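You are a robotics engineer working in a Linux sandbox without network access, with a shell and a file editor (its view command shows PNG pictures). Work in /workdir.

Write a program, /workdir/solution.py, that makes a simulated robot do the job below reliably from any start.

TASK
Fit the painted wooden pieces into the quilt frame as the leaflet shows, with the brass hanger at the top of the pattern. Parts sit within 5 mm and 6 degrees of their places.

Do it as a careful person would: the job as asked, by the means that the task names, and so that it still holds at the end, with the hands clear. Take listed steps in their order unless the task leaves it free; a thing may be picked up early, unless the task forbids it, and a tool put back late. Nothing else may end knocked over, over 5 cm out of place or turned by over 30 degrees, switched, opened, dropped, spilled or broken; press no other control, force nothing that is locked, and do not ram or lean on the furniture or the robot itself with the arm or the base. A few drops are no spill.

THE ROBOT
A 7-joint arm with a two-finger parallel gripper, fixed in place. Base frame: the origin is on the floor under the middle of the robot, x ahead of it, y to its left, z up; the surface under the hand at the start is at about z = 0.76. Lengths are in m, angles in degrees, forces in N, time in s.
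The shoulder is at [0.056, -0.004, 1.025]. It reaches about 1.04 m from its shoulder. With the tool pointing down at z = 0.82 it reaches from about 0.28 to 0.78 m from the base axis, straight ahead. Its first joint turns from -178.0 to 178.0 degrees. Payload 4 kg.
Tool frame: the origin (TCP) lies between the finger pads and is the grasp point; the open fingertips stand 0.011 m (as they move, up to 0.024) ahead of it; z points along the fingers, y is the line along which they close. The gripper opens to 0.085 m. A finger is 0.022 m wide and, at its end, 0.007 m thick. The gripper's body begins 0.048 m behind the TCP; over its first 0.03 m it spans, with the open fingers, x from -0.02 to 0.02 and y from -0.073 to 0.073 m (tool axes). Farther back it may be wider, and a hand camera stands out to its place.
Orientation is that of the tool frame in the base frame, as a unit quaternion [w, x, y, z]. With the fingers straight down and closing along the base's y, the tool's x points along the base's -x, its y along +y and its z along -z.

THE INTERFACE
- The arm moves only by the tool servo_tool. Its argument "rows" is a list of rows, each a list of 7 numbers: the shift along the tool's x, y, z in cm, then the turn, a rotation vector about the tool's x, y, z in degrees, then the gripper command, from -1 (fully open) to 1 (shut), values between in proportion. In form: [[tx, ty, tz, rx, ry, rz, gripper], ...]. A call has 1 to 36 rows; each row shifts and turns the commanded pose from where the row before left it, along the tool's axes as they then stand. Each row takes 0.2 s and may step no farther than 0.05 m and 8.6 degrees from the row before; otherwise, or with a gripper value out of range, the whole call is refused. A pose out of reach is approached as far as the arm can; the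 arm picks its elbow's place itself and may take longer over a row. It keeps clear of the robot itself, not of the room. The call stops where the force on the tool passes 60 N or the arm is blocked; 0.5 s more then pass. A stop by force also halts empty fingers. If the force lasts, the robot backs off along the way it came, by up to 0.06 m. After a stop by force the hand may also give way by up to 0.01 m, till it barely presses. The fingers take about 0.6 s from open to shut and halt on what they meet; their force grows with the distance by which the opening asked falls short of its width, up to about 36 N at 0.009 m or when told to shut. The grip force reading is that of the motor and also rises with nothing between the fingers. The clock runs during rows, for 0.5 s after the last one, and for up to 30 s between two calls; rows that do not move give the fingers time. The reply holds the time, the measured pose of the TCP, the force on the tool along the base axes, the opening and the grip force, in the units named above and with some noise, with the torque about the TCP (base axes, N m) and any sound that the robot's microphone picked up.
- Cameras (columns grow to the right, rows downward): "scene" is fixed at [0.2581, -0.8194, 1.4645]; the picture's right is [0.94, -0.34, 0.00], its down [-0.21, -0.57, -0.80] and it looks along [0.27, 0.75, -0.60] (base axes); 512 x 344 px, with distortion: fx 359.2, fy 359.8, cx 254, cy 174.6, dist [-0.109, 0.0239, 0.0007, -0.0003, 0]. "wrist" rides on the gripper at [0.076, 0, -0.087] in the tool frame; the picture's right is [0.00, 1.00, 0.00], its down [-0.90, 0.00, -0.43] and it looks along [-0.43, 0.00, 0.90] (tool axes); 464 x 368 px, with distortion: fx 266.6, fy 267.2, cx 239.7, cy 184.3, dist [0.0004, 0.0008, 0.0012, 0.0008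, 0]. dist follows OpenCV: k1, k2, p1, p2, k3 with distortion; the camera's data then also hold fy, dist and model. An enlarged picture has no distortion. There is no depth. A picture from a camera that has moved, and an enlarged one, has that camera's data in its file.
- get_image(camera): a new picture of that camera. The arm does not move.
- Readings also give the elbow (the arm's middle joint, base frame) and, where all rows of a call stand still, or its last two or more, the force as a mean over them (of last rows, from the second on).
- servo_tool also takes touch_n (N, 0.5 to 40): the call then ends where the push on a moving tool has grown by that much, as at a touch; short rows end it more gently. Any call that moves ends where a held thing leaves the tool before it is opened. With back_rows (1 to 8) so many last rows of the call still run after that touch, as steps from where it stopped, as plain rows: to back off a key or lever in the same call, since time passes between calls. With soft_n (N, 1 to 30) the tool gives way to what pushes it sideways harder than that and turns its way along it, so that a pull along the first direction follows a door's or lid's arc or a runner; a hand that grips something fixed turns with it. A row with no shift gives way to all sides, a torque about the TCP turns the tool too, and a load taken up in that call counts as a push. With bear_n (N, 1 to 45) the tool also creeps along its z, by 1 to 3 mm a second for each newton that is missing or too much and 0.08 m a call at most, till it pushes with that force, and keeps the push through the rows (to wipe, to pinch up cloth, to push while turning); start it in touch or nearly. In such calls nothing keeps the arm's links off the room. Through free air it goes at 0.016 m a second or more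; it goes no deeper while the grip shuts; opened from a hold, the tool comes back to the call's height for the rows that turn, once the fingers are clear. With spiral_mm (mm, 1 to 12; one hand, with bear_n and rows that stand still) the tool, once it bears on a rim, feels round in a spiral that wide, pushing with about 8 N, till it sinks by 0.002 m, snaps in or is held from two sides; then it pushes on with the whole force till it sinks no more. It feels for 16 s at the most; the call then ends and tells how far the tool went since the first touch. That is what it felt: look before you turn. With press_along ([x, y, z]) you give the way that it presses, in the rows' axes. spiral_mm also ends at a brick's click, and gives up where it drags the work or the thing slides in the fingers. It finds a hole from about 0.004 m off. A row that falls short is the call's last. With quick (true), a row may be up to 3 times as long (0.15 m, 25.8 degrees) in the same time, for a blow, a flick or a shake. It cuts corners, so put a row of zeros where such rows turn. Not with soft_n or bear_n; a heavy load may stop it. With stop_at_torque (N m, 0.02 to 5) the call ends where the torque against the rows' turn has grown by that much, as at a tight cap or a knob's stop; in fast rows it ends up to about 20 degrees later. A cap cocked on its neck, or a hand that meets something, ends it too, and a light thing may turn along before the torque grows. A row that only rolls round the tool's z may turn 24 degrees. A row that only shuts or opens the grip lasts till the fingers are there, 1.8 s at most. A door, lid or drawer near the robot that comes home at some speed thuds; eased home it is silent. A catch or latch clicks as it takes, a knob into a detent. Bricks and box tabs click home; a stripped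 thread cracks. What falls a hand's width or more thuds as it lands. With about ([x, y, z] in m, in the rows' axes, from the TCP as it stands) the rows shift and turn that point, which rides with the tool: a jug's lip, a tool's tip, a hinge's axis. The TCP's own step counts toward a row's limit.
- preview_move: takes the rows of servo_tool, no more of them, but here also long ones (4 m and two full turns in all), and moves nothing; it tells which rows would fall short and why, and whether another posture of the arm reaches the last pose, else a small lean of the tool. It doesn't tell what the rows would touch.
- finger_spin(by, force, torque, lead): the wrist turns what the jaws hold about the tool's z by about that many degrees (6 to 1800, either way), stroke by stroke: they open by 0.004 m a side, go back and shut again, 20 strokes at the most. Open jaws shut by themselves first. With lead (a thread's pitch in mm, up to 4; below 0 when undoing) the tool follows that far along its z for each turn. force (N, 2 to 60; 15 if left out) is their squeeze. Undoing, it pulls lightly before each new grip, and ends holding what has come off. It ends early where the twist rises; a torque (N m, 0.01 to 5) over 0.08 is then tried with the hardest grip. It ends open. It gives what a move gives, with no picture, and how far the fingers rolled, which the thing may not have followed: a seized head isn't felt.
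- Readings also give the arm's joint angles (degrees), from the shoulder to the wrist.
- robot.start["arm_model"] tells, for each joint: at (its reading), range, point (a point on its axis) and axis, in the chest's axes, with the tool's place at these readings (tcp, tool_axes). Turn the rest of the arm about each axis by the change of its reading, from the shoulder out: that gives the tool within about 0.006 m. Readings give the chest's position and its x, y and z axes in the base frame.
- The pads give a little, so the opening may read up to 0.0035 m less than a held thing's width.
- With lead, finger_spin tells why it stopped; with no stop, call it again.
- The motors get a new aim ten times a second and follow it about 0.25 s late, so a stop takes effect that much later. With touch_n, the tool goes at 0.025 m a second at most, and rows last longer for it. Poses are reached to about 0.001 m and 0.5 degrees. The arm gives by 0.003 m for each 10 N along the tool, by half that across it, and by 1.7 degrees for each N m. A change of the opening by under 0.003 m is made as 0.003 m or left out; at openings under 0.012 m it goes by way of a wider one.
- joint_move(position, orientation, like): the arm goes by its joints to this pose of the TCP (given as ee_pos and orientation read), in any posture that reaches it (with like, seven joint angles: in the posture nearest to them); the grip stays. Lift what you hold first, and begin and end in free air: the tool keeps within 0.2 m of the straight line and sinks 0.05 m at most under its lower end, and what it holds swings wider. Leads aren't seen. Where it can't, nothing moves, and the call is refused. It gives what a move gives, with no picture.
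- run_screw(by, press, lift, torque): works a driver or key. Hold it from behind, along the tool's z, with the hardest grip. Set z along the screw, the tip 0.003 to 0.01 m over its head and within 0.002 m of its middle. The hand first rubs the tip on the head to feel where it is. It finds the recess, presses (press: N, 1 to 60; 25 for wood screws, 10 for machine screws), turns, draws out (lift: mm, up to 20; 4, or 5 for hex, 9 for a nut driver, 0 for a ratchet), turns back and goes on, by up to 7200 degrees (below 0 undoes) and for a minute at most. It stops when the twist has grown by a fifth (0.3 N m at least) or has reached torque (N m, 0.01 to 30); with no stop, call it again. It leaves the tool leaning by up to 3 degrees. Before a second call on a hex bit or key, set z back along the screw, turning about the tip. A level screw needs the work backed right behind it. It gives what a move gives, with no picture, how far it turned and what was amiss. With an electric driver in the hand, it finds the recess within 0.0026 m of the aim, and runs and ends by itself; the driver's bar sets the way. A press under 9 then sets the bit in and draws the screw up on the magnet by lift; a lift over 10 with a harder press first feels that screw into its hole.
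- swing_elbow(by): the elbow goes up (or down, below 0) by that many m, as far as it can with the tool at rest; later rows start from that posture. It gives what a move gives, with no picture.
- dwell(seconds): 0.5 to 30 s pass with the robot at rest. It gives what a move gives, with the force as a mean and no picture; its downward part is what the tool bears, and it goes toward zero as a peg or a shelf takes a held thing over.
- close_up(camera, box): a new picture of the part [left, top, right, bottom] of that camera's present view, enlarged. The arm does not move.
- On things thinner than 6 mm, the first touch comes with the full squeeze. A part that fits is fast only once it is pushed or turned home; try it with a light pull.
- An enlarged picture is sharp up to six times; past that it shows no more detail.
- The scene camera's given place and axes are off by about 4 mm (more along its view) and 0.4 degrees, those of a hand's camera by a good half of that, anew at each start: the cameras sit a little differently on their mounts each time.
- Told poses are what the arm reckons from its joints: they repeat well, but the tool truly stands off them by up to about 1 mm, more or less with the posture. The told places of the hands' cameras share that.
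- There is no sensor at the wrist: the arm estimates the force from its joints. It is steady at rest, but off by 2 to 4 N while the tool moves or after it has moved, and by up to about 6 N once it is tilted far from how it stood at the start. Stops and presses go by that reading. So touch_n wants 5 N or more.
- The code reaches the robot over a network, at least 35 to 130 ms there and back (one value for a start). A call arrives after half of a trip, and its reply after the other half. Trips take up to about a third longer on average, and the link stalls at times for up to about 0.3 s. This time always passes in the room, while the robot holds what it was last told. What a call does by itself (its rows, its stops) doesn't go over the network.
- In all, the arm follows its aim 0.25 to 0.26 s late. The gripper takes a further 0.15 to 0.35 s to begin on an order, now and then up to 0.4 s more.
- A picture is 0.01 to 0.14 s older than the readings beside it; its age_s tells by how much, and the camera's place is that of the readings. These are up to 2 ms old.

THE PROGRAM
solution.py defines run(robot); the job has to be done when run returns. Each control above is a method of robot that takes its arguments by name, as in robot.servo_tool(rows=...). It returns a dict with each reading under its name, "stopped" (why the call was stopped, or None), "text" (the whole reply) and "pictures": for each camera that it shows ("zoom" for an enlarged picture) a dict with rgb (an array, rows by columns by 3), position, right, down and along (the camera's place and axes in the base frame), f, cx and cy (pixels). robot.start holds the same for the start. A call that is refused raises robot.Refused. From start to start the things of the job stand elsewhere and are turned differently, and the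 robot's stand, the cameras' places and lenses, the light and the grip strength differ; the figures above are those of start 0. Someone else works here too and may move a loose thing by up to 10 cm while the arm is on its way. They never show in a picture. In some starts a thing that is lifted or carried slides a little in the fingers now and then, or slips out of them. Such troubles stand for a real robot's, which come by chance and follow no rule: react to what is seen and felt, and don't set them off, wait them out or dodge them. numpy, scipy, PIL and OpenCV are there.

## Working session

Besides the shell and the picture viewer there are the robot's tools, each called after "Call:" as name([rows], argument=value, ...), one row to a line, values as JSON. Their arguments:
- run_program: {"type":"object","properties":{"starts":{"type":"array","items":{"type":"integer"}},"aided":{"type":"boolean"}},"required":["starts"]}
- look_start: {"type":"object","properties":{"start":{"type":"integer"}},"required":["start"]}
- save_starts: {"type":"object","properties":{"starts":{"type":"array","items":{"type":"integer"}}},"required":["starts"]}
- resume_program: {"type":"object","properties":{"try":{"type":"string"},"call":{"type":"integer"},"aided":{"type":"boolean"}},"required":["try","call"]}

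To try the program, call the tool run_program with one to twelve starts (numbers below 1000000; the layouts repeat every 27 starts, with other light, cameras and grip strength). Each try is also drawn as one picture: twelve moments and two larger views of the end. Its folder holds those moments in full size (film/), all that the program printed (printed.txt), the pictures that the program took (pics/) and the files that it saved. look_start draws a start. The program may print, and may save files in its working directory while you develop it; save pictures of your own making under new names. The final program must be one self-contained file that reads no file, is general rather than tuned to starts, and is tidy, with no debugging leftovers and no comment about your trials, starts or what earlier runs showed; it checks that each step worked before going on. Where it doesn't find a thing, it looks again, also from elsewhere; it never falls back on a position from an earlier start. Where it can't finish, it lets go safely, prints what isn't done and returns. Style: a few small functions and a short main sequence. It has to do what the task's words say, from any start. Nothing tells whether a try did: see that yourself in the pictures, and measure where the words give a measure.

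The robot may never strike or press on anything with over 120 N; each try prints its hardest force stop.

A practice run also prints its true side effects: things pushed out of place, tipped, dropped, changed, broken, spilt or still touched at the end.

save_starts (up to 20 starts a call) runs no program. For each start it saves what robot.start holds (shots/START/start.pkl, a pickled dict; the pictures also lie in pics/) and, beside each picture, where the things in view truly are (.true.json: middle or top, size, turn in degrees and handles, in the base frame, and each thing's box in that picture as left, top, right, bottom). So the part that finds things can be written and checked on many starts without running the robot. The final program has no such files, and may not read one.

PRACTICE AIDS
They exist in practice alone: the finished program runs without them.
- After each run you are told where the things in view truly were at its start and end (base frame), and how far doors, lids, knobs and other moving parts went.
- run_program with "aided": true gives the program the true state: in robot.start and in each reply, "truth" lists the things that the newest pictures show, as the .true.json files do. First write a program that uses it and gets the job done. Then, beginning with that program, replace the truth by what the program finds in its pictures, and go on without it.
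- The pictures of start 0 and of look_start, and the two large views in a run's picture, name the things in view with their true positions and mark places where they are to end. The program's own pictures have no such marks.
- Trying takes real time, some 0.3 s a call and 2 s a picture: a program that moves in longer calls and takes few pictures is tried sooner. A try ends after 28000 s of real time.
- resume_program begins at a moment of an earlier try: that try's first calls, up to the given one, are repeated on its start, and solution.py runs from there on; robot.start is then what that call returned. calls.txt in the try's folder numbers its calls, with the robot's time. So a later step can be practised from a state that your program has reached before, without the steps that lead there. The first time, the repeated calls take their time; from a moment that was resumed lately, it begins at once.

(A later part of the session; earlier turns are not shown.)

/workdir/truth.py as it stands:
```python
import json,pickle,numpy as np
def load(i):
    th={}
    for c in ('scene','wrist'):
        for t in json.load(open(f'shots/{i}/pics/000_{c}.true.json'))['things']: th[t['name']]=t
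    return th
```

```bash
cd /workdir; python - <<'E'
from truth import *
from scipy.spatial.transform import Rotation as Rot
for i in [0,27,54,1,28,1000,10,37,1001,2002,50003,123456,999999]:
    th=load(i); s=pickle.load(open(f'shots/{i}/start.pkl','rb'))
    q=s['orientation'];R=Rot.from_quat(q[1:]+q[:1]).as_matrix();w=s['pictures']['wrist']
    print(i,i%27,s['ee_pos'],s['chest position'],[ (th[n]['centre'],th[n]['yaw'],th[n]['tilt']) for n in ('red center block','long cream strip')],(R.T@(w['position']-s['ee_pos'])).round(4),(R.T@w['along']).round(3),w['f'],w['cx'],w['dist'],s['pictures']['scene']['position'],s['pictures']['scene']['f'])
print()
for i in range(27):
    th=load(i)
    out=[]
    for n,t in th.items():
        if 'strip' in n or 'block' in n:
            c=t['centre'];r=np.hypot(c[0]-.06,c[1]);a=np.degrees(np.arctan2(c[1],c[0]-.06))
            if r>0.72 or t['tilt']>0: out.append(f"{n[0]}{n.split()[1][:3]} r{r:.2f} d{(t['yaw']-a+90)%180-90:.0f} t{t['tilt']} z{t['foot_top_z'][1]}")
    print(i,'; '.join(out))
E
```

```text
0 0 [0.4303, 0.0392, 1.1147] [0.0, -0.0001, 1.0247] [([0.694, -0.437, 0.773], -9.0, 90), ([0.674, 0.362, 0.779], -5.0, 0)] [ 0.0755  0.0002 -0.0875] [-0.43  -0.001  0.903] 266.6 239.7 [0.0004 0.0008 0.0012 0.0008 0.    ] [ 0.2581 -0.8194  1.4645] 359.2
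27 0 [0.3924, -0.2394, 1.107] [0.0002, -0.0, 1.0248] [([0.694, -0.437, 0.773], -9.0, 90), ([0.673, 0.362, 0.779], -5.0, 0)] [ 0.0753  0.0004 -0.0873] [-0.429  0.     0.903] 266.6 239.7 [0.0004 0.0008 0.0012 0.0008 0.    ] [0.2537 0.6837 1.624 ] 307.7
54 0 [0.4249, 0.176, 1.0685] [-0.0001, -0.0002, 1.0249] [([0.694, -0.437, 0.773], -9.0, 90), ([0.673, 0.362, 0.779], -5.0, 0)] [ 0.0752 -0.0004 -0.0875] [-0.429  0.     0.903] 266.6 239.7 [0.0004 0.0008 0.0012 0.0008 0.    ] [-0.0083  0.6694  1.4876] 363.7
1 1 [0.2471, 0.3878, 1.0682] [0.0001, -0.0002, 1.0248] [([0.524, -0.209, 0.792], 142.0, 0), ([0.663, 0.542, 0.779], 0.0, 0)] [ 0.0752 -0.0002 -0.0874] [-0.431  0.     0.902] 266.6 239.7 [0.0004 0.0008 0.0012 0.0008 0.    ] [ 0.2343 -0.6148  1.436 ] 374.4
28 1 [0.4725, -0.1661, 1.053] [-0.0001, 0.0, 1.025] [([0.524, -0.209, 0.792], 142.0, 0), ([0.663, 0.542, 0.779], 0.0, 0)] [ 0.075   0.     -0.0875] [-0.432  0.     0.902] 266.6 239.7 [0.0004 0.0008 0.0012 0.0008 0.    ] [0.3519 0.952  1.4209] 360.5
1000 1 [0.4783, -0.2006, 1.0554] [-0.0001, 0.0, 1.0249] [([0.524, -0.209, 0.792], 142.0, 0), ([0.663, 0.542, 0.779], 0.0, 0)] [ 0.0753  0.0002 -0.0873] [-0.431 -0.001  0.902] 266.6 239.7 [0.0004 0.0008 0.0012 0.0008 0.    ] [0.1582 0.6405 1.6777] 338.3
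10 10 [0.3911, 0.2968, 1.1075] [-0.0, -0.0001, 1.0249] [([0.714, -0.247, 0.792], -171.0, 0), ([0.795, 0.463, 0.776], -14.0, 21)] [ 0.0753 -0.     -0.0873] [-0.43   0.002  0.903] 266.6 239.7 [0.0004 0.0008 0.0012 0.0008 0.    ] [ 0.1725 -0.3707  1.6873] 375.4
37 10 [0.5079, -0.0981, 1.0212] [-0.0001, -0.0, 1.0246] [([0.714, -0.248, 0.792], -171.0, 0), ([0.795, 0.463, 0.776], -14.0, 21)] [ 0.075  -0.0001 -0.0872] [-0.43   0.     0.903] 266.6 239.7 [0.0004 0.0008 0.0012 0.0008 0.    ] [ 0.0458 -0.4249  1.5652] 421.4
1001 2 [0.4205, 0.0861, 1.0932] [0.0001, -0.0001, 1.0247] [([0.688, -0.17, 0.792], -22.0, 0), ([0.644, 0.526, 0.779], 0.0, 0)] [ 0.0752 -0.0001 -0.0874] [-0.43  -0.     0.903] 266.6 239.7 [0.0004 0.0008 0.0012 0.0008 0.    ] [0.1733 0.8472 1.5299] 331.7
2002 4 [0.4351, 0.1492, 1.0209] [-0.0, 0.0, 1.0249] [([0.766, -0.226, 0.792], -163.0, 0), ([0.626, 0.52, 0.779], 3.0, 0)] [ 0.0753  0.0003 -0.0872] [-0.43   0.001  0.903] 266.6 239.7 [0.0004 0.0008 0.0012 0.0008 0.    ] [ 0.3242 -0.5214  1.6098] 352.6
50003 26 [0.4593, -0.023, 1.0192] [-0.0002, -0.0, 1.0249] [([0.338, -0.558, 0.792], -54.0, 0), ([0.801, -0.296, 0.778], 114.0, 21)] [ 0.0749 -0.0003 -0.0876] [-0.43   0.001  0.903] 266.6 239.7 [0.0004 0.0008 0.0012 0.0008 0.    ] [0.7425 0.2154 1.6254] 357.7
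123456 12 [0.4277, 0.1689, 1.0571] [0.0002, 0.0001, 1.0248] [([0.698, -0.133, 0.792], -72.0, 0), ([0.598, 0.535, 0.779], 6.0, 0)] [ 0.0752 -0.     -0.0877] [-0.431  0.001  0.903] 266.6 239.7 [0.0004 0.0008 0.0012 0.0008 0.    ] [ 0.1485 -0.3402  1.6395] 365.5
999999 0 [0.4626, 0.0992, 1.0955] [-0.0001, 0.0001, 1.0248] [([0.694, -0.437, 0.773], -9.0, 90), ([0.673, 0.362, 0.779], -5.0, 0)] [ 0.0755 -0.0003 -0.0873] [-0.43  -0.001  0.903] 266.6 239.7 [0.0004 0.0008 0.0012 0.0008 0.    ] [ 0.2448 -0.8385  1.4262] 363.0

0 rcen r0.77 d26 t90 z0.786; syel r0.74 d-29 t0 z0.803; sblu r0.42 d-61 t90 z0.786
1 syel r0.83 d-36 t0 z0.803; lyel r0.65 d59 t21 z0.807; stea r0.60 d-12 t16 z0.805; ltea r0.73 d79 t0 z0.803; sblu r0.39 d37 t8 z0.796; lcre r0.81 d-42 t0 z0.786; lbro r0.72 d-43 t0 z0.786
2 syel r0.89 d-30 t90 z0.786; lyel r0.64 d9 t90 z0.786; stea r0.73 d40 t0 z0.791; lcre r0.79 d-42 t0 z0.786
3 syel r0.81 d69 t90 z0.786; lyel r0.77 d-58 t0 z0.803; ltea r0.82 d49 t90 z0.786; sbro r0.77 d-68 t0 z0.786
4 rcen r0.74 d35 t0 z0.812; syel r0.79 d-34 t0 z0.803; lyel r0.68 d-66 t23 z0.808; lcre r0.77 d-40 t0 z0.786
5 rcen r0.86 d-53 t90 z0.786; syel r0.83 d-28 t0 z0.803; lyel r0.72 d-65 t0 z0.803; sblu r0.45 d-8 t8 z0.794; sbro r0.73 d-75 t0 z0.786
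6 rcen r0.81 d-44 t90 z0.786; syel r0.83 d-21 t90 z0.786; stea r0.59 d89 t20 z0.807; sbro r0.74 d-72 t0 z0.786
7 syel r0.76 d-32 t0 z0.803; lyel r0.57 d26 t90 z0.786; lcre r0.77 d-55 t0 z0.786
8 syel r0.78 d-33 t0 z0.803; sora r0.40 d-23 t16 z0.801; scre r0.68 d24 t38 z0.786; lcre r0.76 d-39 t0 z0.786
9 syel r0.86 d-19 t90 z0.786; stea r0.60 d63 t19 z0.806; scre r0.56 d33 t90 z0.786; lcre r0.73 d-36 t0 z0.786
10 syel r0.83 d-31 t0 z0.803; sora r0.43 d63 t14 z0.795; lcre r0.87 d-46 t21 z0.792; sbro r0.73 d-82 t0 z0.786
11 syel r0.81 d-35 t0 z0.803; lyel r0.75 d17 t26 z0.81; stea r0.64 d-2 t90 z0.786; sora r0.38 d-79 t90 z0.786; lcre r0.79 d-41 t0 z0.786
12 syel r0.80 d-16 t0 z0.803; sora r0.38 d57 t11 z0.794; lcre r0.76 d-39 t0 z0.786
13 rcen r0.80 d-72 t90 z0.786; syel r0.87 d-30 t90 z0.786; stea r0.51 d-79 t14 z0.803; ltea r0.45 d-28 t90 z0.786; lcre r0.75 d-38 t0 z0.786
14 rcen r0.78 d25 t0 z0.812; syel r0.76 d70 t0 z0.803; lyel r0.69 d63 t90 z0.786; lcre r0.73 d-32 t0 z0.786; sbro r0.73 d-75 t0 z0.786
15 syel r0.83 d30 t90 z0.786; sora r0.47 d-9 t14 z0.798; sblu r0.39 d-18 t8 z0.795; lcre r0.69 d-29 t22 z0.792
16 rcen r0.76 d-83 t0 z0.812; syel r0.77 d-29 t0 z0.803; lcre r0.74 d-35 t0 z0.786
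17 rcen r0.81 d29 t90 z0.786; syel r0.85 d50 t90 z0.786; sora r0.44 d-47 t22 z0.796; lcre r0.72 d-34 t0 z0.786
18 rcen r0.80 d28 t90 z0.786; syel r0.77 d-28 t0 z0.803; ltea r0.56 d26 t90 z0.786; sblu r0.43 d0 t9 z0.796; lcre r0.74 d-34 t0 z0.786
19 rcen r0.76 d-28 t90 z0.786; syel r0.77 d-32 t0 z0.803; lcre r0.75 d-38 t0 z0.786
20 rcen r0.81 d10 t90 z0.786; syel r0.75 d-31 t0 z0.803; lcre r0.72 d-42 t180 z0.774
21 syel r0.74 d-27 t0 z0.803; ltea r0.58 d37 t90 z0.786
22 syel r0.88 d17 t90 z0.786; stea r0.56 d20 t90 z0.786; sblu r0.42 d-31 t15 z0.8; lcre r0.75 d-39 t0 z0.786
23 rcen r0.85 d-81 t90 z0.786; syel r0.75 d-26 t0 z0.803; lyel r0.79 d-81 t18 z0.807; ltea r0.51 d-50 t90 z0.786; sora r0.42 d6 t9 z0.793; sbro r0.72 d-74 t0 z0.786
24 syel r0.80 d-31 t0 z0.803; ltea r0.67 d9 t90 z0.786; lcre r0.78 d-37 t0 z0.786
25 syel r0.85 d52 t0 z0.803; sora r0.43 d-18 t10 z0.794; lcre r0.77 d-35 t0 z0.786; sbro r0.75 d-85 t0 z0.786
26 syel r0.72 d63 t90 z0.786; lyel r0.78 d36 t0 z0.803; sora r0.47 d38 t10 z0.795; lcre r0.80 d-44 t21 z0.797; sbro r0.75 d-73 t0 z0.786
```

```bash
cd /workdir; mkdir -p dev; cat > dev/b0.py <<'E'
import numpy as np, cv2, pickle, sys, time
sys.path.insert(0,'/workdir')
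from truth import load
def project(pic,P):
    R=np.array([pic['right'],pic['down'],pic['along']]); q=(P-pic['position'])@R.T
    z=np.maximum(q[...,2],1e-3);x=q[...,0]/z;y=q[...,1]/z
    k1,k2,p1,p2,k3=pic.get('dist',np.zeros(5)); r2=np.minimum(x*x+y*y,1.5); d=1+r2*(k1+r2*(k2+r2*k3))
    return np.stack([pic['f']*(x*d+2*p1*x*y+p2*(r2+2*x*x))+pic['cx'],pic.get('fy',pic['f'])*(y*d+p1*(r2+2*y*y)+2*p2*x*y)+pic['cy']],-1)
S=.005
def ortho(pic):
    X,Y=np.meshgrid(np.arange(-.2,1.2,S),np.arange(-1.1,1.1,S),indexing='ij')
    uv=project(pic,np.stack([X,Y,X*0+.775],-1)).astype(np.float32)
    return cv2.remap(pic['rgb'],uv[...,0],uv[...,1],cv2.INTER_LINEAR)
def find(pic):
    o=ortho(pic).astype(np.float32); valid=o.sum(-1)>0
    warm=(o[...,0]-o[...,2])/(o[...,0]+o[...,2]+10)
    wood=np.clip((warm-.12)/.15,0,1)*valid; grey=(1-wood)*valid
    f=(grey-wood).astype(np.float32)
    g=np.arange(-95,96)*S; X,Y=np.meshgrid(g,g,indexing='ij'); best=[]
    for a in np.radians(np.arange(-90,91,2)):
        v=X*np.cos(a)+Y*np.sin(a); u=X*np.sin(a)-Y*np.cos(a)
        T=np.where((abs(u)<.425)&(abs(v)<.19),-1.5,0); T[(abs(u)<.385)&(abs(v)<.15)]=1
        T[(abs(u+.17)<.11)&(abs(v+.008)<.11)]=-1
        s=cv2.filter2D(f,-1,T.astype(np.float32),borderType=cv2.BORDER_CONSTANT)
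        i,j=np.unravel_index(s.argmax(),s.shape); best.append((s[i,j]/abs(T).sum(),i*S-.2,j*S-1.1,np.degrees(a)))
    return max(best)
if __name__=='__main__':
    import os
    for i in sorted(map(int,os.listdir('shots'))):
        s=pickle.load(open(f'shots/{i}/start.pkl','rb')); t=time.time(); b=find(s['pictures']['scene']); th=load(i).get('grey project board')
        print(i,np.round(b,3),th and (th['centre'],th['yaw']+90),round(time.time()-t,2))
E
python dev/b0.py
```

```text
0 [ 0.559  0.605  0.    -6.   ] ([0.601, -0.004, 0.766], -5.0) 0.66
1 [0.435 0.625 0.19  2.   ] None 0.58
2 [0.662 0.6   0.155 0.   ] None 0.54
3 [  0.415   0.46   -0.425 -38.   ] ([0.463, -0.434, 0.766], -39.0) 0.9
4 [0.406 0.595 0.145 4.   ] ([0.604, 0.147, 0.766], 3.0) 0.73
5 [ 0.593  0.63   0.01  -2.   ] ([0.643, 0.002, 0.766], -2.0) 0.73
6 [0.48 0.63 0.06 6.  ] ([0.619, 0.065, 0.766], 6.0) 0.58
7 [0.575 0.58  0.135 6.   ] None 0.8
8 [ 0.697  0.62   0.045 -6.   ] None 0.58
9 [ 0.537  0.6    0.    -6.   ] ([0.609, 0.008, 0.766], -5.0) 0.54
10 [ 0.666  0.665  0.075 -4.   ] None 0.58
11 [ 0.683  0.63   0.085 -6.   ] ([0.628, 0.097, 0.766], -5.0) 0.54
12 [0.726 0.6   0.155 6.   ] None 0.54
13 [0.556 0.605 0.08  0.   ] ([0.612, 0.086, 0.766], -1.0) 0.54
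14 [0.651 0.645 0.055 4.   ] None 0.52
15 [0.702 0.62  0.095 6.   ] ([0.61, 0.098, 0.766], 6.0) 0.5
16 [ 0.602  0.625  0.02  -4.   ] ([0.624, 0.026, 0.766], -3.0) 0.51
17 [ 0.619  0.615 -0.02  -6.   ] ([0.612, -0.022, 0.766], -6.0) 0.53
18 [0.422 0.625 0.045 0.   ] ([0.635, 0.051, 0.766], 1.0) 0.55
19 [ 0.762  0.61   0.035 -6.   ] ([0.615, 0.037, 0.766], -5.0) 0.55
20 [0.584 0.585 0.12  4.   ] None 0.71
21 [ 0.666  0.6    0.01  -2.   ] ([0.613, 0.0, 0.766], -2.0) 0.56
22 [ 0.619  0.6    0.055 -8.   ] ([0.607, 0.05, 0.766], -6.0) 0.97
23 [ 0.647  0.635 -0.07  -6.   ] None 0.6
24 [0.667 0.625 0.115 2.   ] ([0.636, 0.118, 0.766], 2.0) 0.83
25 [0.568 0.64  0.125 6.   ] None 0.52
26 [  0.65    0.435  -0.455 -50.   ] ([0.437, -0.464, 0.766], -50.0) 0.53
27 [ 0.682  0.6   -0.01  -6.   ] None 0.56
28 [0.632 0.62  0.17  0.   ] None 0.53
37 [ 0.549  0.65   0.08  -4.   ] ([0.668, 0.075, 0.766], -4.0) 0.54
54 [ 0.622  0.585  0.    -6.   ] ([0.601, -0.004, 0.766], -5.0) 0.56
1000 [0.69 0.62 0.18 0.  ] None 0.67
1001 [ 0.67   0.59   0.155 -2.   ] ([0.601, 0.155, 0.766], 0.0) 0.58
2002 [0.547 0.605 0.15  2.   ] ([0.604, 0.147, 0.766], 3.0) 0.51
50003 [  0.627   0.445  -0.46  -50.   ] None 0.6
123456 [0.636 0.59  0.155 6.   ] ([0.599, 0.161, 0.766], 6.0) 0.52
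999999 [ 0.524  0.59  -0.02  -6.   ] ([0.601, -0.004, 0.766], -5.0) 0.54
```

```bash
cd /workdir; cat > dev/mini.py <<'E'
import numpy as np, cv2, pickle
from scipy.spatial.transform import Rotation as Rot
D=np.diag([-1.,1,-1])
def rz(a): return Rot.from_euler('z',a,degrees=True).as_matrix()
def ry(a): return Rot.from_euler('y',a,degrees=True).as_matrix()
def rx(a): return Rot.from_euler('x',a,degrees=True).as_matrix()
def pose(r):
    q=r['orientation']; return np.array(r['ee_pos']),Rot.from_quat([q[1],q[2],q[3],q[0]]).as_matrix()
class A:
    def __init__(s,robot): s.robot=robot; s.r=robot.start; s.g=-1; s.log=[]
    def go(s,p,R,g=None,rest=2,step=.04,**kw):
        if g is not None: s.g=g
        p=np.array(p,float); p0,R0=pose(s.r)
        rv=Rot.from_matrix(R0.T@R).as_rotvec()
        n=int(max(np.linalg.norm(p-p0)/step,np.degrees(np.linalg.norm(rv))/8))+1
        rows=[]
        for i in range(n):
            Ri=R0@Rot.from_rotvec(rv*i/n).as_matrix()
            rows.append([*(Ri.T@(p-p0)/n*100),*np.degrees(rv/n),s.g])
        rows+=[[0,0,0,0,0,0,s.g]]*rest
        for k in range(0,len(rows),36): s.r=s.robot.servo_tool(rows=rows[k:k+36],**kw)
        r=s.r; p1,R1=pose(r)
        print('go',np.round(p,4),'err',np.round((p1-p)*1e3,1),np.round(np.degrees(Rot.from_matrix(R1@R.T).as_rotvec()),2),'F',r['force'],'w',r['gripper_width'],r['gripper_force'],r['joint angles'],r['stopped'],r['time_s'])
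        return r
    def pic(s,tag,box=None,cam='wrist'):
        r=s.robot.close_up(camera=cam,box=box) if box else s.robot.get_image(camera=cam)
        p=dict(list(r['pictures'].values())[0]); p.update(tag=tag,tool=pose(s.r),width=s.r['gripper_width'],truth=r.get('truth'))
        s.log.append(p); return p
    def save(s): pickle.dump(dict(start=s.robot.start,pics=s.log),open('log.pkl','wb'))
E
cat dev/mini.py > solution.py; cat >> solution.py <<'E'
def run(robot):
    a=A(robot); F=np.array([.624,.165,0]); Rf=rz(-5)
    for yaw,off in ((0,-.0),(-60,0),(-120,0),(-180,0)):
        R=Rf@rz(yaw)@D
        a.go(F+[0,0,.95]+R[:,0]*off+Rf@[-.02,0,0],R); a.pic('frame')
    a.go(F+[0,0,.95],Rf@rz(-90)@D)
    for yaw,x,y in ((-90,0.06,0),(-90,-.06,0),(0,-.02,.06),(0,-.02,-.06),(0,0.1,0)):
        a.go(F+[0,0,.86]+Rf@[x,y,0],Rf@rz(yaw)@D); a.pic('frame')
    R=Rf@D
    for g in (-.5,0,.2,.3,.4,.6):
        a.go([.55,0,.87],R,g,rest=4); a.pic('grip')
    for P in ([.58,-.02,0],F,F+Rf@[-.102,0,0]):
        P=np.array(P)
        for w in (1,.39):
            a.go(P+[0,0,.835],R,w,rest=3)
            a.go(P+[0,0,.785],R,step=.002,rest=0,touch_n=6); print('touch',a.r['ee_pos'],a.r['force'])
            r=robot.dwell(seconds=1);print(r['ee_pos'],r['force']);a.r=r
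            a.go(P+[0,0,.84],R)
    for w in (-1,.39):
        a.go([.5,-.0,.87],rz(-110)@D,w,rest=3); a.pic('side',[160,60,260,160],'scene')
        a.go([.5,-.0,.87],rz(-20)@D,w,rest=3); a.pic('side',[160,60,260,160],'scene')
    a.save()
E
```

```text
(no output)
```

Call:
run_program(starts=[0], aided=true)

```text
start 0: the program ran to its end; ended at 99 s after 63 calls; force stops 0; side effects: none; picture: runs/007_start0/film.png
truly, at the start (base frame, m): red center block middle [0.694, -0.437, 0.773], turned -9.0 degrees; short yellow strip middle [0.734, 0.306, 0.787], turned -5.0 degrees; long yellow strip middle [0.557, -0.154, 0.787], turned 143.0 degrees; short teal strip middle [0.444, 0.404, 0.775], turned -76.0 degrees; long teal strip middle [0.643, -0.328, 0.787], turned -90.0 degrees; short orange strip middle [0.48, -0.168, 0.782], turned -95.0 degrees; long orange strip middle [0.454, -0.375, 0.782], turned -131.0 degrees; short blue strip middle [0.398, -0.245, 0.773], turned 83.0 degrees; long blue strip middle [0.652, -0.207, 0.782], turned -95.0 degrees; short cream strip middle [0.589, -0.259, 0.779], turned -95.0 degrees; long cream strip middle [0.674, 0.362, 0.779], turned -5.0 degrees; short brown strip middle [0.705, -0.222, 0.779], turned -95.0 degrees; long brown strip middle [0.594, 0.318, 0.779], turned -5.0 degrees; grey project board middle [0.601, -0.004, 0.766], turned -95.0 degrees; quilt frame middle [0.624, 0.165, 0.783], turned -95.0 degrees
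truly, at the end (base frame, m): red center block middle [0.694, -0.437, 0.773], turned -9.0 degrees; short yellow strip middle [0.734, 0.306, 0.787], turned -5.0 degrees; long yellow strip middle [0.557, -0.154, 0.787], turned 143.0 degrees; short teal strip middle [0.444, 0.404, 0.775], turned -76.0 degrees; long teal strip middle [0.643, -0.328, 0.787], turned -90.0 degrees; short orange strip middle [0.481, -0.168, 0.782], turned -95.0 degrees; long orange strip middle [0.454, -0.375, 0.782], turned -131.0 degrees; short blue strip middle [0.398, -0.245, 0.773], turned 83.0 degrees; long blue strip middle [0.652, -0.207, 0.782], turned -95.0 degrees; short cream strip middle [0.589, -0.259, 0.779], turned -95.0 degrees; long cream strip middle [0.674, 0.362, 0.779], turned -5.0 degrees; short brown strip middle [0.705, -0.222, 0.779], turned -95.0 degrees; long brown strip middle [0.594, 0.318, 0.779], turned -5.0 degrees; grey project board middle [0.601, -0.004, 0.766], turned -95.0 degrees; quilt frame middle [0.624, 0.165, 0.783], turned -95.0 degrees; coin tube rack middle [0.773, -0.214, 0.804], slid to -0.0 (shut 0.0, open 0.04)
truly, parts that move: coin tube rack slides from 0 (shut) to 40 (open) mm: -0 at the start, -0 to -0 on the way, -0 at the end
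0.3 28.1] [-0.11  0.   -0.04] F [-1.8, -0.4, 2.6] w 0.0259 0.1 [-7.4, 62.2, -54.1, 71.3, 49.8, 70.0, 127.6] stopped in row 14: the force on the tool changed by as much as was asked; the commanded pose now lies on the row's line, as far along as the tool got 67.1
touch [0.624, 0.1653, 0.8131] [-1.8, -0.4, 2.6]
[0.624, 0.1652, 0.8132] [-1.6, -0.4, 2.0]
go [0.624 0.165 0.84 ] err [-0.6 -0.6 -0.2] [ 0.24  0.22 -0.04] F [2.1, -0.3, -0.1] w 0.0259 0.0 [-7.8, 60.3, -55.2, 70.0, 48.0, 72.7, 129.0] None 69.8
go [0.5224 0.1739 0.835 ] err [ 0.6 -0.8 -0.2] [ 0.22 -0.12 -0.04] F [2.2, 0.5, -0.4] w 0.0 28.7 [-10.7, 52.1, -55.9, 92.5, 47.7, 61.8, 116.3] None 71.6
go [0.5224 0.1739 0.785 ] err [ 1.  -0.2 34. ] [ 0.11 -0.12 -0.04] F [-0.5, 1.2, -0.1] w 0.0 28.8 [-10.4, 53.7, -55.3, 93.1, 49.5, 60.5, 115.0] stopped in row 11: the force on the tool changed by as much as was asked; the commanded pose now lies on the row's line, as far along as the tool got 74.3
touch [0.5234, 0.1737, 0.819] [-0.5, 1.2, -0.1]
[0.5235, 0.1737, 0.8191] [-0.5, 1.1, -0.2]
go [0.5224 0.1739 0.84  ] err [-0.8  0.  -0.4] [-0.34  0.01 -0.04] F [0.9, 0.8, -0.8] w 0.0 28.9 [-10.6, 51.9, -56.5, 92.1, 47.6, 63.1, 116.0] None 77.0
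go [0.5224 0.1739 0.835 ] err [ 0.6  0.3 -0.1] [-0.34  0.13 -0.04] F [1.1, -0.3, 1.4] w 0.0259 0.1 [-10.3, 52.3, -56.1, 92.1, 48.0, 62.7, 115.9] None 78.4
go [0.5224 0.1739 0.785 ] err [ 0.6  0.5 34. ] [ 0.11 -0.   -0.04] F [-0.2, 0.2, 2.2] w 0.0259 0.1 [-10.2, 53.5, -55.1, 93.1, 49.2, 60.4, 115.1] stopped in row 11: the force on the tool changed by as much as was asked; the commanded pose now lies on the row's line, as far along as the tool got 81.1
touch [0.523, 0.1744, 0.819] [-0.2, 0.2, 2.2]
[0.5231, 0.1744, 0.819] [-0.4, 0.3, 3.5]
go [0.5224 0.1739 0.84  ] err [-0.6 -0.5  0. ] [ 0.11 -0.12 -0.04] F [0.1, -1.1, -1.6] w 0.0259 0.0 [-11.0, 51.7, -56.5, 92.5, 47.4, 62.4, 116.3] None 83.8
go [ 0.5  -0.    0.87] err [0.9 0.2 0.1] [0.   0.   0.37] F [0.3, 2.0, -1.6] w 0.0853 0.0 [-23.4, 34.7, -35.0, 101.6, 24.6, 51.6, 47.9] None 87.8
go [ 0.5  -0.    0.87] err [ 0.   0.5 -0.1] [ 0.02  0.11 -0.15] F [1.8, -0.5, -1.3] w 0.0853 0.1 [-35.7, 43.8, -58.3, 101.3, 42.6, 60.2, 121.5] None 91.5
go [ 0.5  -0.    0.87] err [0.  0.2 0.1] [-0.19 -0.13  0.05] F [1.7, 0.1, -1.4] w 0.0257 0.1 [-22.8, 34.2, -34.1, 102.0, 24.2, 51.1, 48.0] None 95.1
go [ 0.5  -0.    0.87] err [0.2 0.5 0.2] [-0.11  0.02  0.08] F [-1.5, -0.1, -0.2] w 0.0257 0.1 [-35.5, 43.5, -57.8, 101.3, 42.3, 59.9, 122.0] None 98.8
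```

```bash
cd /workdir; ls runs/007_start0; cut -c1-150 runs/007_start0/printed.txt | head -38; python -c "
import cv2,pickle,numpy as np
L=pickle.load(open('runs/007_start0/log.pkl','rb'))['pics']
ims=[cv2.resize(p['rgb'][...,::-1],(464,368)) for p in L]
ims+=[ims[0]*0]*(20-len(ims))
cv2.imwrite('v/m.png',np.vstack([np.hstack(ims[r*4:r*4+4]) for r in range(5)]))
"
```

```text
calls.txt
film
film.png
log.pkl
pics
printed.txt
solution.py
go [0.6041 0.1667 0.95  ] err [ 0.2  0.2 -0.1] [-0.22  0.24 -0.16] F [0.2, 0.8, 0.1] w 0.0853 0.1 [-8.0, 52.1, -59.8, 65.3, 43.3, 84.3, 130.7] None 2.
go [0.6041 0.1667 0.95  ] err [ 0.6 -0.2  0. ] [ 0.32 -0.34  0.07] F [0.0, 1.1, -1.9] w 0.0853 0.1 [-5.1, 47.4, -48.2, 66.5, 33.9, 79.1, 76.2] None 5.
go [0.6041 0.1667 0.95  ] err [-1.1  0.3  0.1] [-0.05  0.1   0.03] F [0.1, 0.8, -1.1] w 0.0853 0.1 [0.5, 44.0, -34.8, 66.2, 24.1, 76.7, 22.0] None 7.8
go [0.6041 0.1667 0.95  ] err [ 0.2 -0.4 -0.2] [-0.11  0.    0.07] F [0.7, -1.4, -0.7] w 0.0853 0.1 [7.2, 41.2, -19.7, 66.5, 13.4, 74.4, -30.8] None 1
go [0.624 0.165 0.95 ] err [-0.3 -0.2  0.2] [ 0.07 -0.25 -0.11] F [-0.2, -0.4, -2.1] w 0.0853 0.0 [-0.9, 47.6, -39.6, 61.2, 28.6, 79.8, 51.2] None 13.
go [0.6838 0.1598 0.86  ] err [ 0.3  0.2 -0.5] [ 0.09  0.24 -0.11] F [-1.1, 1.1, -0.7] w 0.0853 0.0 [0.9, 60.2, -37.7, 51.5, 32.8, 76.9, 54.6] None 15
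go [0.5642 0.1702 0.86  ] err [-0.5 -0.8  0.2] [-0.33 -0.15  0.22] F [0.5, 0.4, -3.1] w 0.0853 0.1 [-3.2, 47.0, -40.0, 82.9, 32.5, 62.0, 41.9] None 17
go [0.6093 0.2265 0.86  ] err [ 0.3  1.1 -0.2] [ 0.01  0.23 -0.04] F [1.7, -0.3, -1.5] w 0.0853 0.1 [-1.1, 60.3, -57.3, 66.4, 48.5, 76.7, 123.6] None 
go [0.5988 0.107  0.86  ] err [-0.1 -0.1  0. ] [0.   0.11 0.07] F [1.5, 1.5, -0.7] w 0.0853 0.1 [-17.1, 56.7, -59.6, 78.4, 49.1, 72.3, 129.7] None 22.
go [0.7236 0.1563 0.86  ] err [-0.  -0.4  0.1] [-0.   -0.11 -0.04] F [0.8, 0.5, -3.3] w 0.0853 0.1 [0.6, 69.4, -54.5, 36.5, 49.8, 87.6, 145.3] None 24
go [0.55 0.   0.87] err [-0.3  0.2 -0.2] [-0.   -0.11 -0.04] F [0.7, 0.4, -1.5] w 0.064 0.0 [-34.0, 51.5, -62.9, 91.3, 48.6, 68.1, 135.6] None 27.3
go [0.55 0.   0.87] err [-0.3  0.2 -0.2] [-0.   -0.11 -0.04] F [0.9, 0.3, -1.5] w 0.0421 0.1 [-34.0, 51.5, -62.9, 91.3, 48.6, 68.1, 135.6] None 28.9
go [0.55 0.   0.87] err [ 0.4 -0.   0.2] [-0.   -0.11 -0.04] F [2.4, 0.4, -1.2] w 0.034 0.0 [-34.0, 51.5, -62.9, 91.2, 48.6, 68.2, 135.7] None 30.6
go [0.55 0.   0.87] err [ 0.5 -0.   0.2] [ 0.13  0.34 -0.04] F [0.9, 0.6, -1.7] w 0.03 0.1 [-33.9, 51.8, -62.9, 90.6, 48.3, 68.8, 136.1] None 32.2
go [0.55 0.   0.87] err [-0.5 -0.2 -0.2] [-0.   -0.11 -0.04] F [1.2, 0.9, -0.8] w 0.0251 0.0 [-34.1, 51.4, -62.9, 91.4, 48.6, 68.1, 135.7] None 33.9
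go [0.55 0.   0.87] err [-0.5 -0.2 -0.2] [-0.   -0.11 -0.04] F [1.1, 0.8, -0.7] w 0.0173 0.1 [-34.1, 51.4, -62.9, 91.4, 48.6, 68.1, 135.7] None 35.5
go [ 0.58  -0.02   0.835] err [ 0.5  0.8 -0.3] [0.12 0.11 0.07] F [0.3, -0.4, -1.3] w 0.0 26.7 [-32.8, 56.7, -59.7, 86.3, 51.3, 67.4, 138.8] None 37.1
go [ 0.58  -0.02   0.785] err [ 0.4  0.3 10.9] [0.12 0.11 0.07] F [0.0, -0.8, 2.3] w 0.0 27.3 [-32.0, 59.5, -57.1, 88.1, 54.0, 63.2, 137.0] stopped in
touch [0.5804, -0.0197, 0.7959] [0.0, -0.8, 2.3]
[0.5805, -0.0198, 0.7959] [0.4, -0.8, 1.6]
go [ 0.58 -0.02  0.84] err [-0.3  0.6  0.1] [0.12 0.11 0.07] F [1.6, -0.7, -4.2] w 0.0 27.8 [-32.8, 55.9, -59.5, 86.3, 50.4, 67.5, 139.3] None 45.0
go [ 0.58  -0.02   0.835] err [ 0.7 -0.2 -0.3] [0.12 0.11 0.07] F [0.6, -0.3, -2.0] w 0.0259 0.1 [-32.7, 56.4, -59.1, 86.3, 50.8, 67.0, 139.2] None 46
go [ 0.58  -0.02   0.785] err [ 0.6 -0.3 11. ] [-0.01 -0.23 -0.04] F [-0.1, -0.6, 0.3] w 0.0259 0.1 [-31.9, 59.0, -56.4, 88.5, 53.8, 62.4, 137.0] stop
touch [0.5806, -0.0203, 0.796] [-0.1, -0.6, 0.3]
[0.5808, -0.0204, 0.796] [-0.3, -0.6, 0.3]
go [ 0.58 -0.02  0.84] err [-0.2  0.3 -0.1] [0.12 0.22 0.07] F [1.0, -0.5, -2.1] w 0.0259 0.1 [-32.6, 55.6, -58.9, 86.1, 49.8, 67.3, 139.8] None 54.2
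go [0.624 0.165 0.835] err [ 0.  -0.1 -0.3] [-0.12 -0.11 -0.04] F [0.6, -0.9, -1.5] w 0.0 28.9 [-7.8, 60.9, -55.7, 70.3, 49.3, 72.6, 128.1] None 56.4
go [0.624 0.165 0.785] err [ 0.   0.  28.2] [-0.11  0.   -0.04] F [-0.3, 0.4, 2.6] w 0.0 28.5 [-7.6, 62.4, -54.6, 71.3, 50.2, 70.3, 127.4] stopped in 
touch [0.624, 0.165, 0.8132] [-0.3, 0.4, 2.6]
[0.624, 0.165, 0.8132] [-0.1, 0.3, 1.1]
go [0.624 0.165 0.84 ] err [-0.1 -0.4 -0.1] [-0.12 -0.11 -0.04] F [-0.2, 0.6, -1.7] w 0.0 28.6 [-7.7, 60.4, -55.5, 70.0, 48.6, 72.9, 128.6] None 62.4
go [0.624 0.165 0.835] err [ 0.2  0.3 -0.4] [-0.12 -0.11 -0.04] F [0.2, 0.4, 1.2] w 0.0259 0.0 [-7.6, 60.8, -55.2, 70.2, 48.9, 72.4, 128.4] None 63.7
go [0.624 0.165 0.785] err [ 0.   0.3 28.1] [-0.11  0.   -0.04] F [-1.8, -0.4, 2.6] w 0.0259 0.1 [-7.4, 62.2, -54.1, 71.3, 49.8, 70.0, 127.6] stopped 
touch [0.624, 0.1653, 0.8131] [-1.8, -0.4, 2.6]
[0.624, 0.1652, 0.8132] [-1.6, -0.4, 2.0]
go [0.624 0.165 0.84 ] err [-0.6 -0.6 -0.2] [ 0.24  0.22 -0.04] F [2.1, -0.3, -0.1] w 0.0259 0.0 [-7.8, 60.3, -55.2, 70.0, 48.0, 72.7, 129.0] None 69.
go [0.5224 0.1739 0.835 ] err [ 0.6 -0.8 -0.2] [ 0.22 -0.12 -0.04] F [2.2, 0.5, -0.4] w 0.0 28.7 [-10.7, 52.1, -55.9, 92.5, 47.7, 61.8, 116.3] None 71
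go [0.5224 0.1739 0.785 ] err [ 1.  -0.2 34. ] [ 0.11 -0.12 -0.04] F [-0.5, 1.2, -0.1] w 0.0 28.8 [-10.4, 53.7, -55.3, 93.1, 49.5, 60.5, 115.0] stoppe
```

View /workdir/v/m.png

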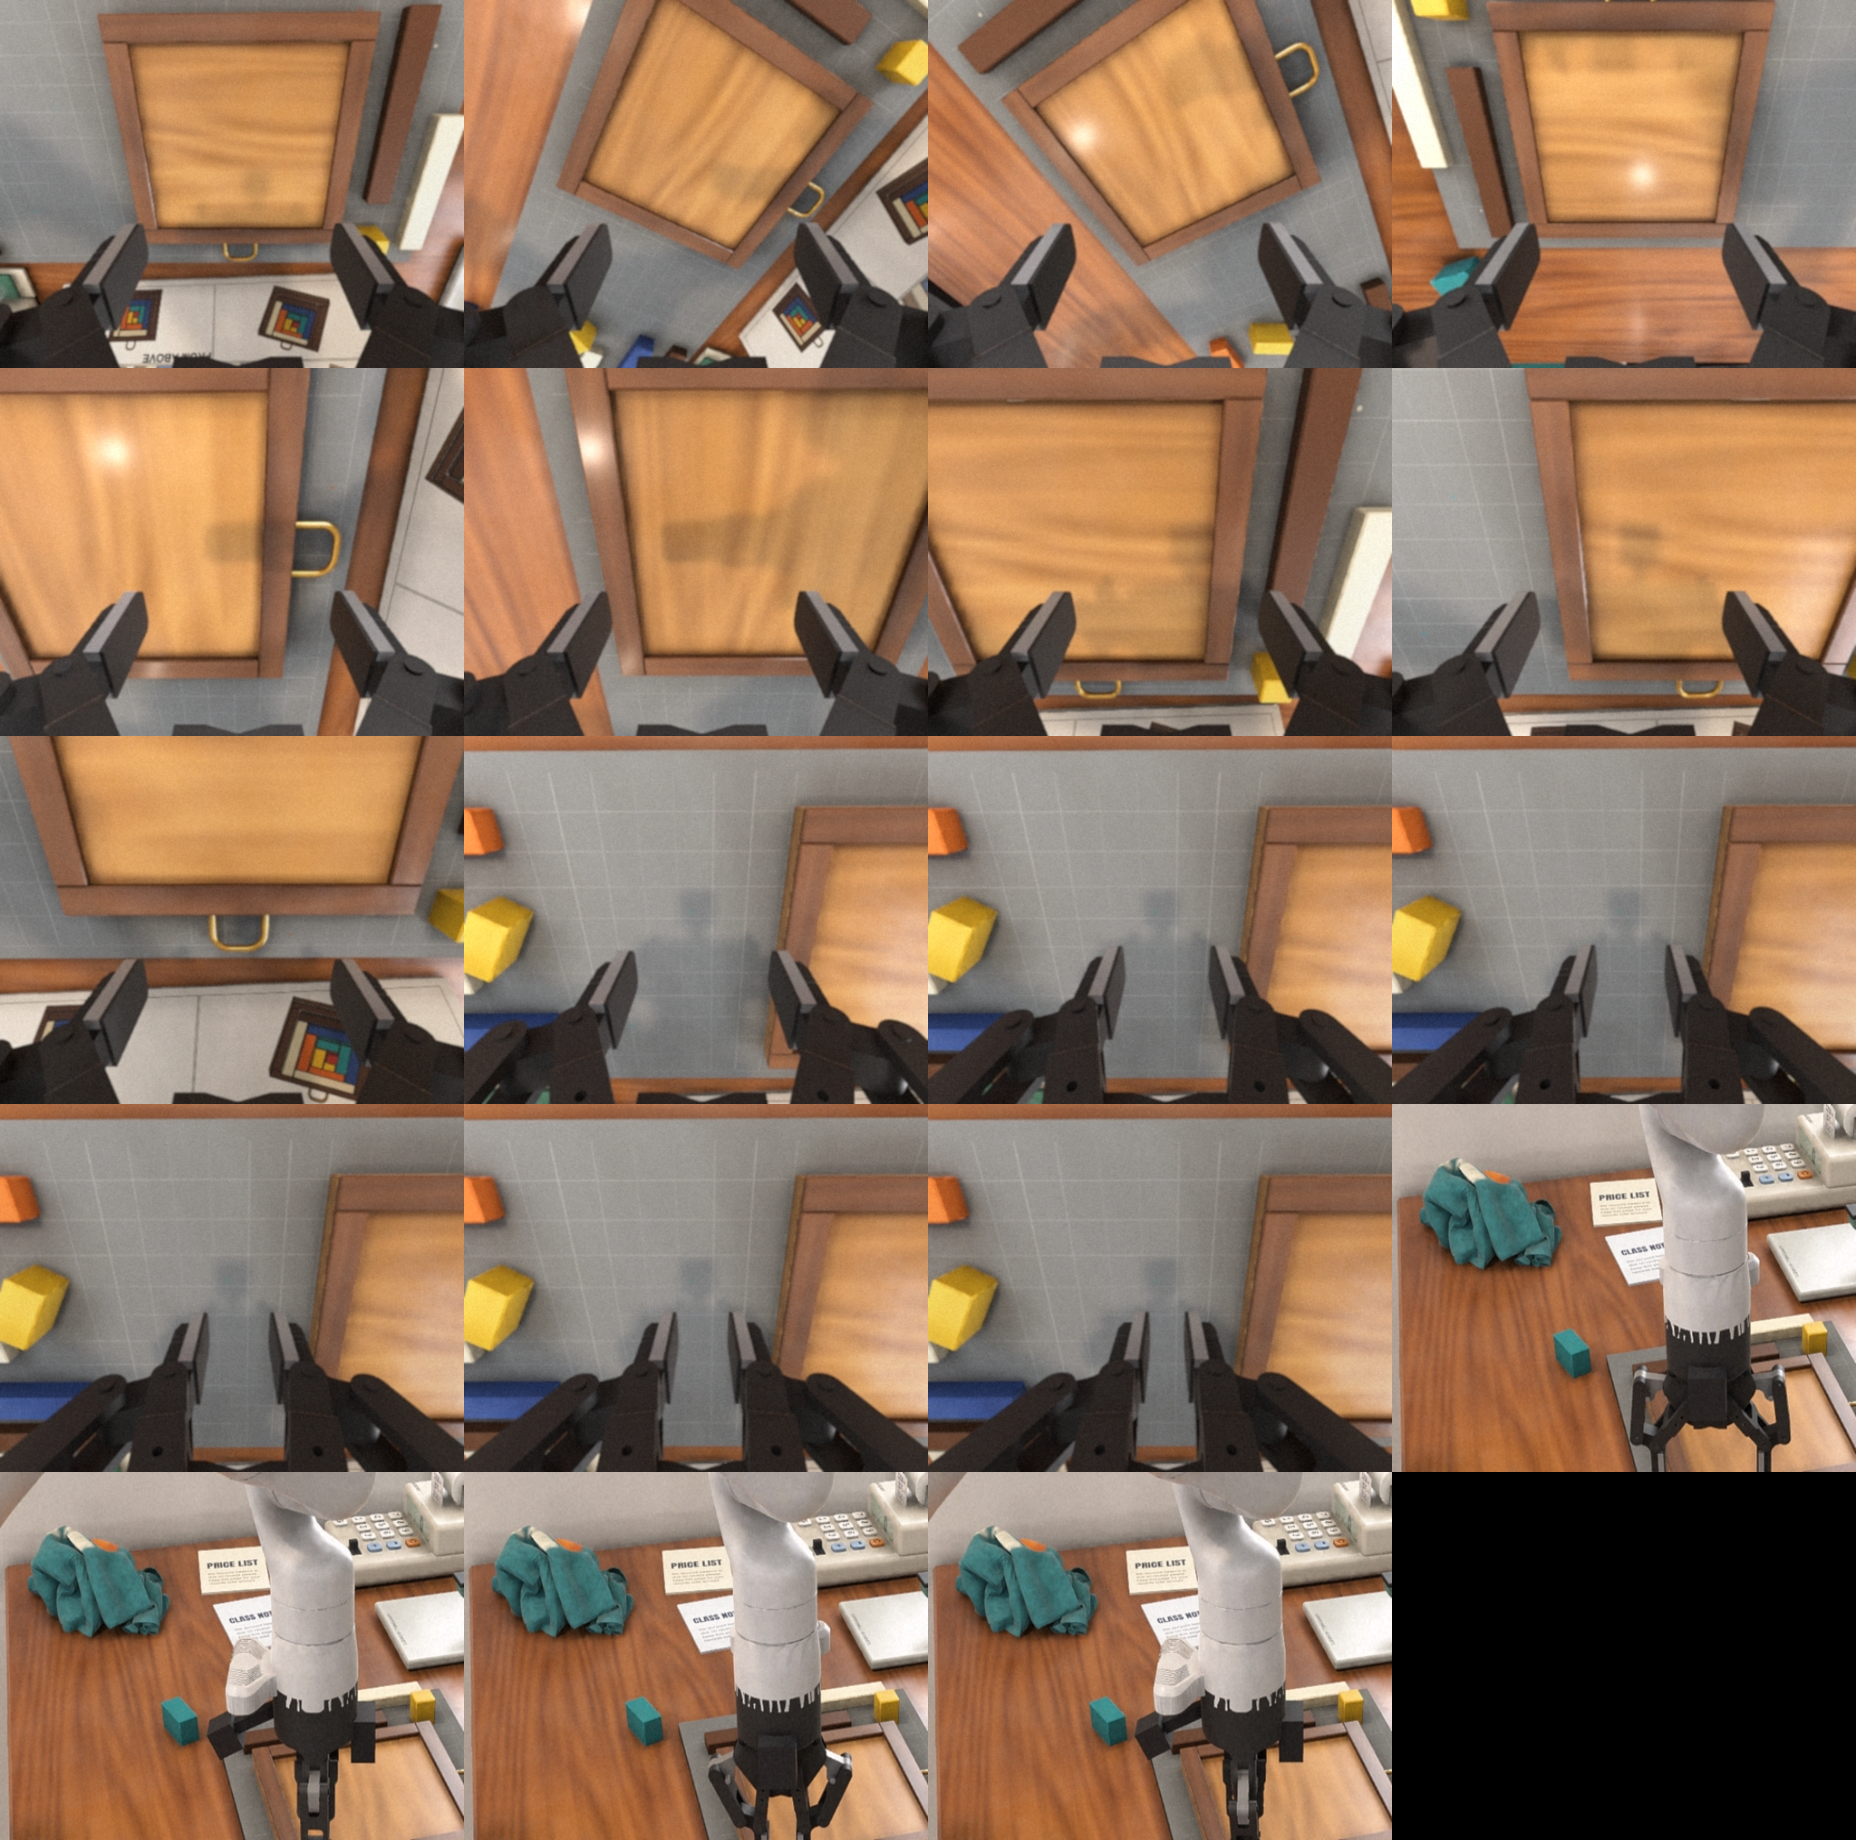

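```bash
cd /workdir; sed -i "s/        print('go',/        if 0: print('go',/" dev/mini.py; cat dev/mini.py > solution.py; sed -n '/^def project/,/^if __name__/p' dev/b0.py | head -n -1 >> solution.py; cat >> solution.py <<'E'
SH=np.array([.06,0,1.025])
def look(T,d,yaw):
    T=np.array(T,float); az=np.degrees(np.arctan2(T[1],T[0]-.06))
    ray=np.array([-np.sin(.19),0,np.cos(.19)])
    for lean in range(0,60,5):
        R=rz(az)@ry(-lean)@rz(yaw-az)@D
        p=T-R@(ray*d+[.075,0,-.087])
        if np.linalg.norm(p-R[:,2]*.3095-SH)<.715: break
    return p,R
def run(robot):
    a=A(robot); s,x,y,yaw=find(robot.start['pictures']['scene']); B=np.array([x,y,.772]); RB=rz(yaw)
    spots=[(-.13,.36),(.08,.36),(.06,.05),(.08,-.33),(-.15,-.33),(-.14,-.1)]
    if a.r['ee_pos'][1]<y: spots=spots[::-1]
    for u,v in spots:
        a.go(*look(B+RB@[u,v,0],.36,yaw)); p=a.pic('survey')
    th={t['name']:t for p in a.log for t in p['truth']}
    F=B+RB@[-.009,.17,.02]
    for w in (0,-90,-180,-90):
        a.go(*look(F,.25,yaw+w))
        if len(a.log)<9: a.pic('frame')
    P=[t for n,t in th.items() if 'strip' in n or 'block' in n]
    rng=np.random.default_rng(int(abs(x*1e4)))
    P.sort(key=lambda t:-(t['tilt']>0)-(t['foot_top_z'][0]<.77)*.5-rng.random())
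    P=sorted(P[:5],key=lambda t:t['centre'][1])
    for t in P:
        c=np.array(t['centre']); az=np.degrees(np.arctan2(c[1],c[0]-.06))
        a.go(*look(c,.33,az-20))
        for w in (0,-60):
            a.go(*look(c,.24,az+w)); a.pic(t['name'])
        a.go(*look(c,.33,az-20))
    a.save()
E
```

```text
(no output)
```

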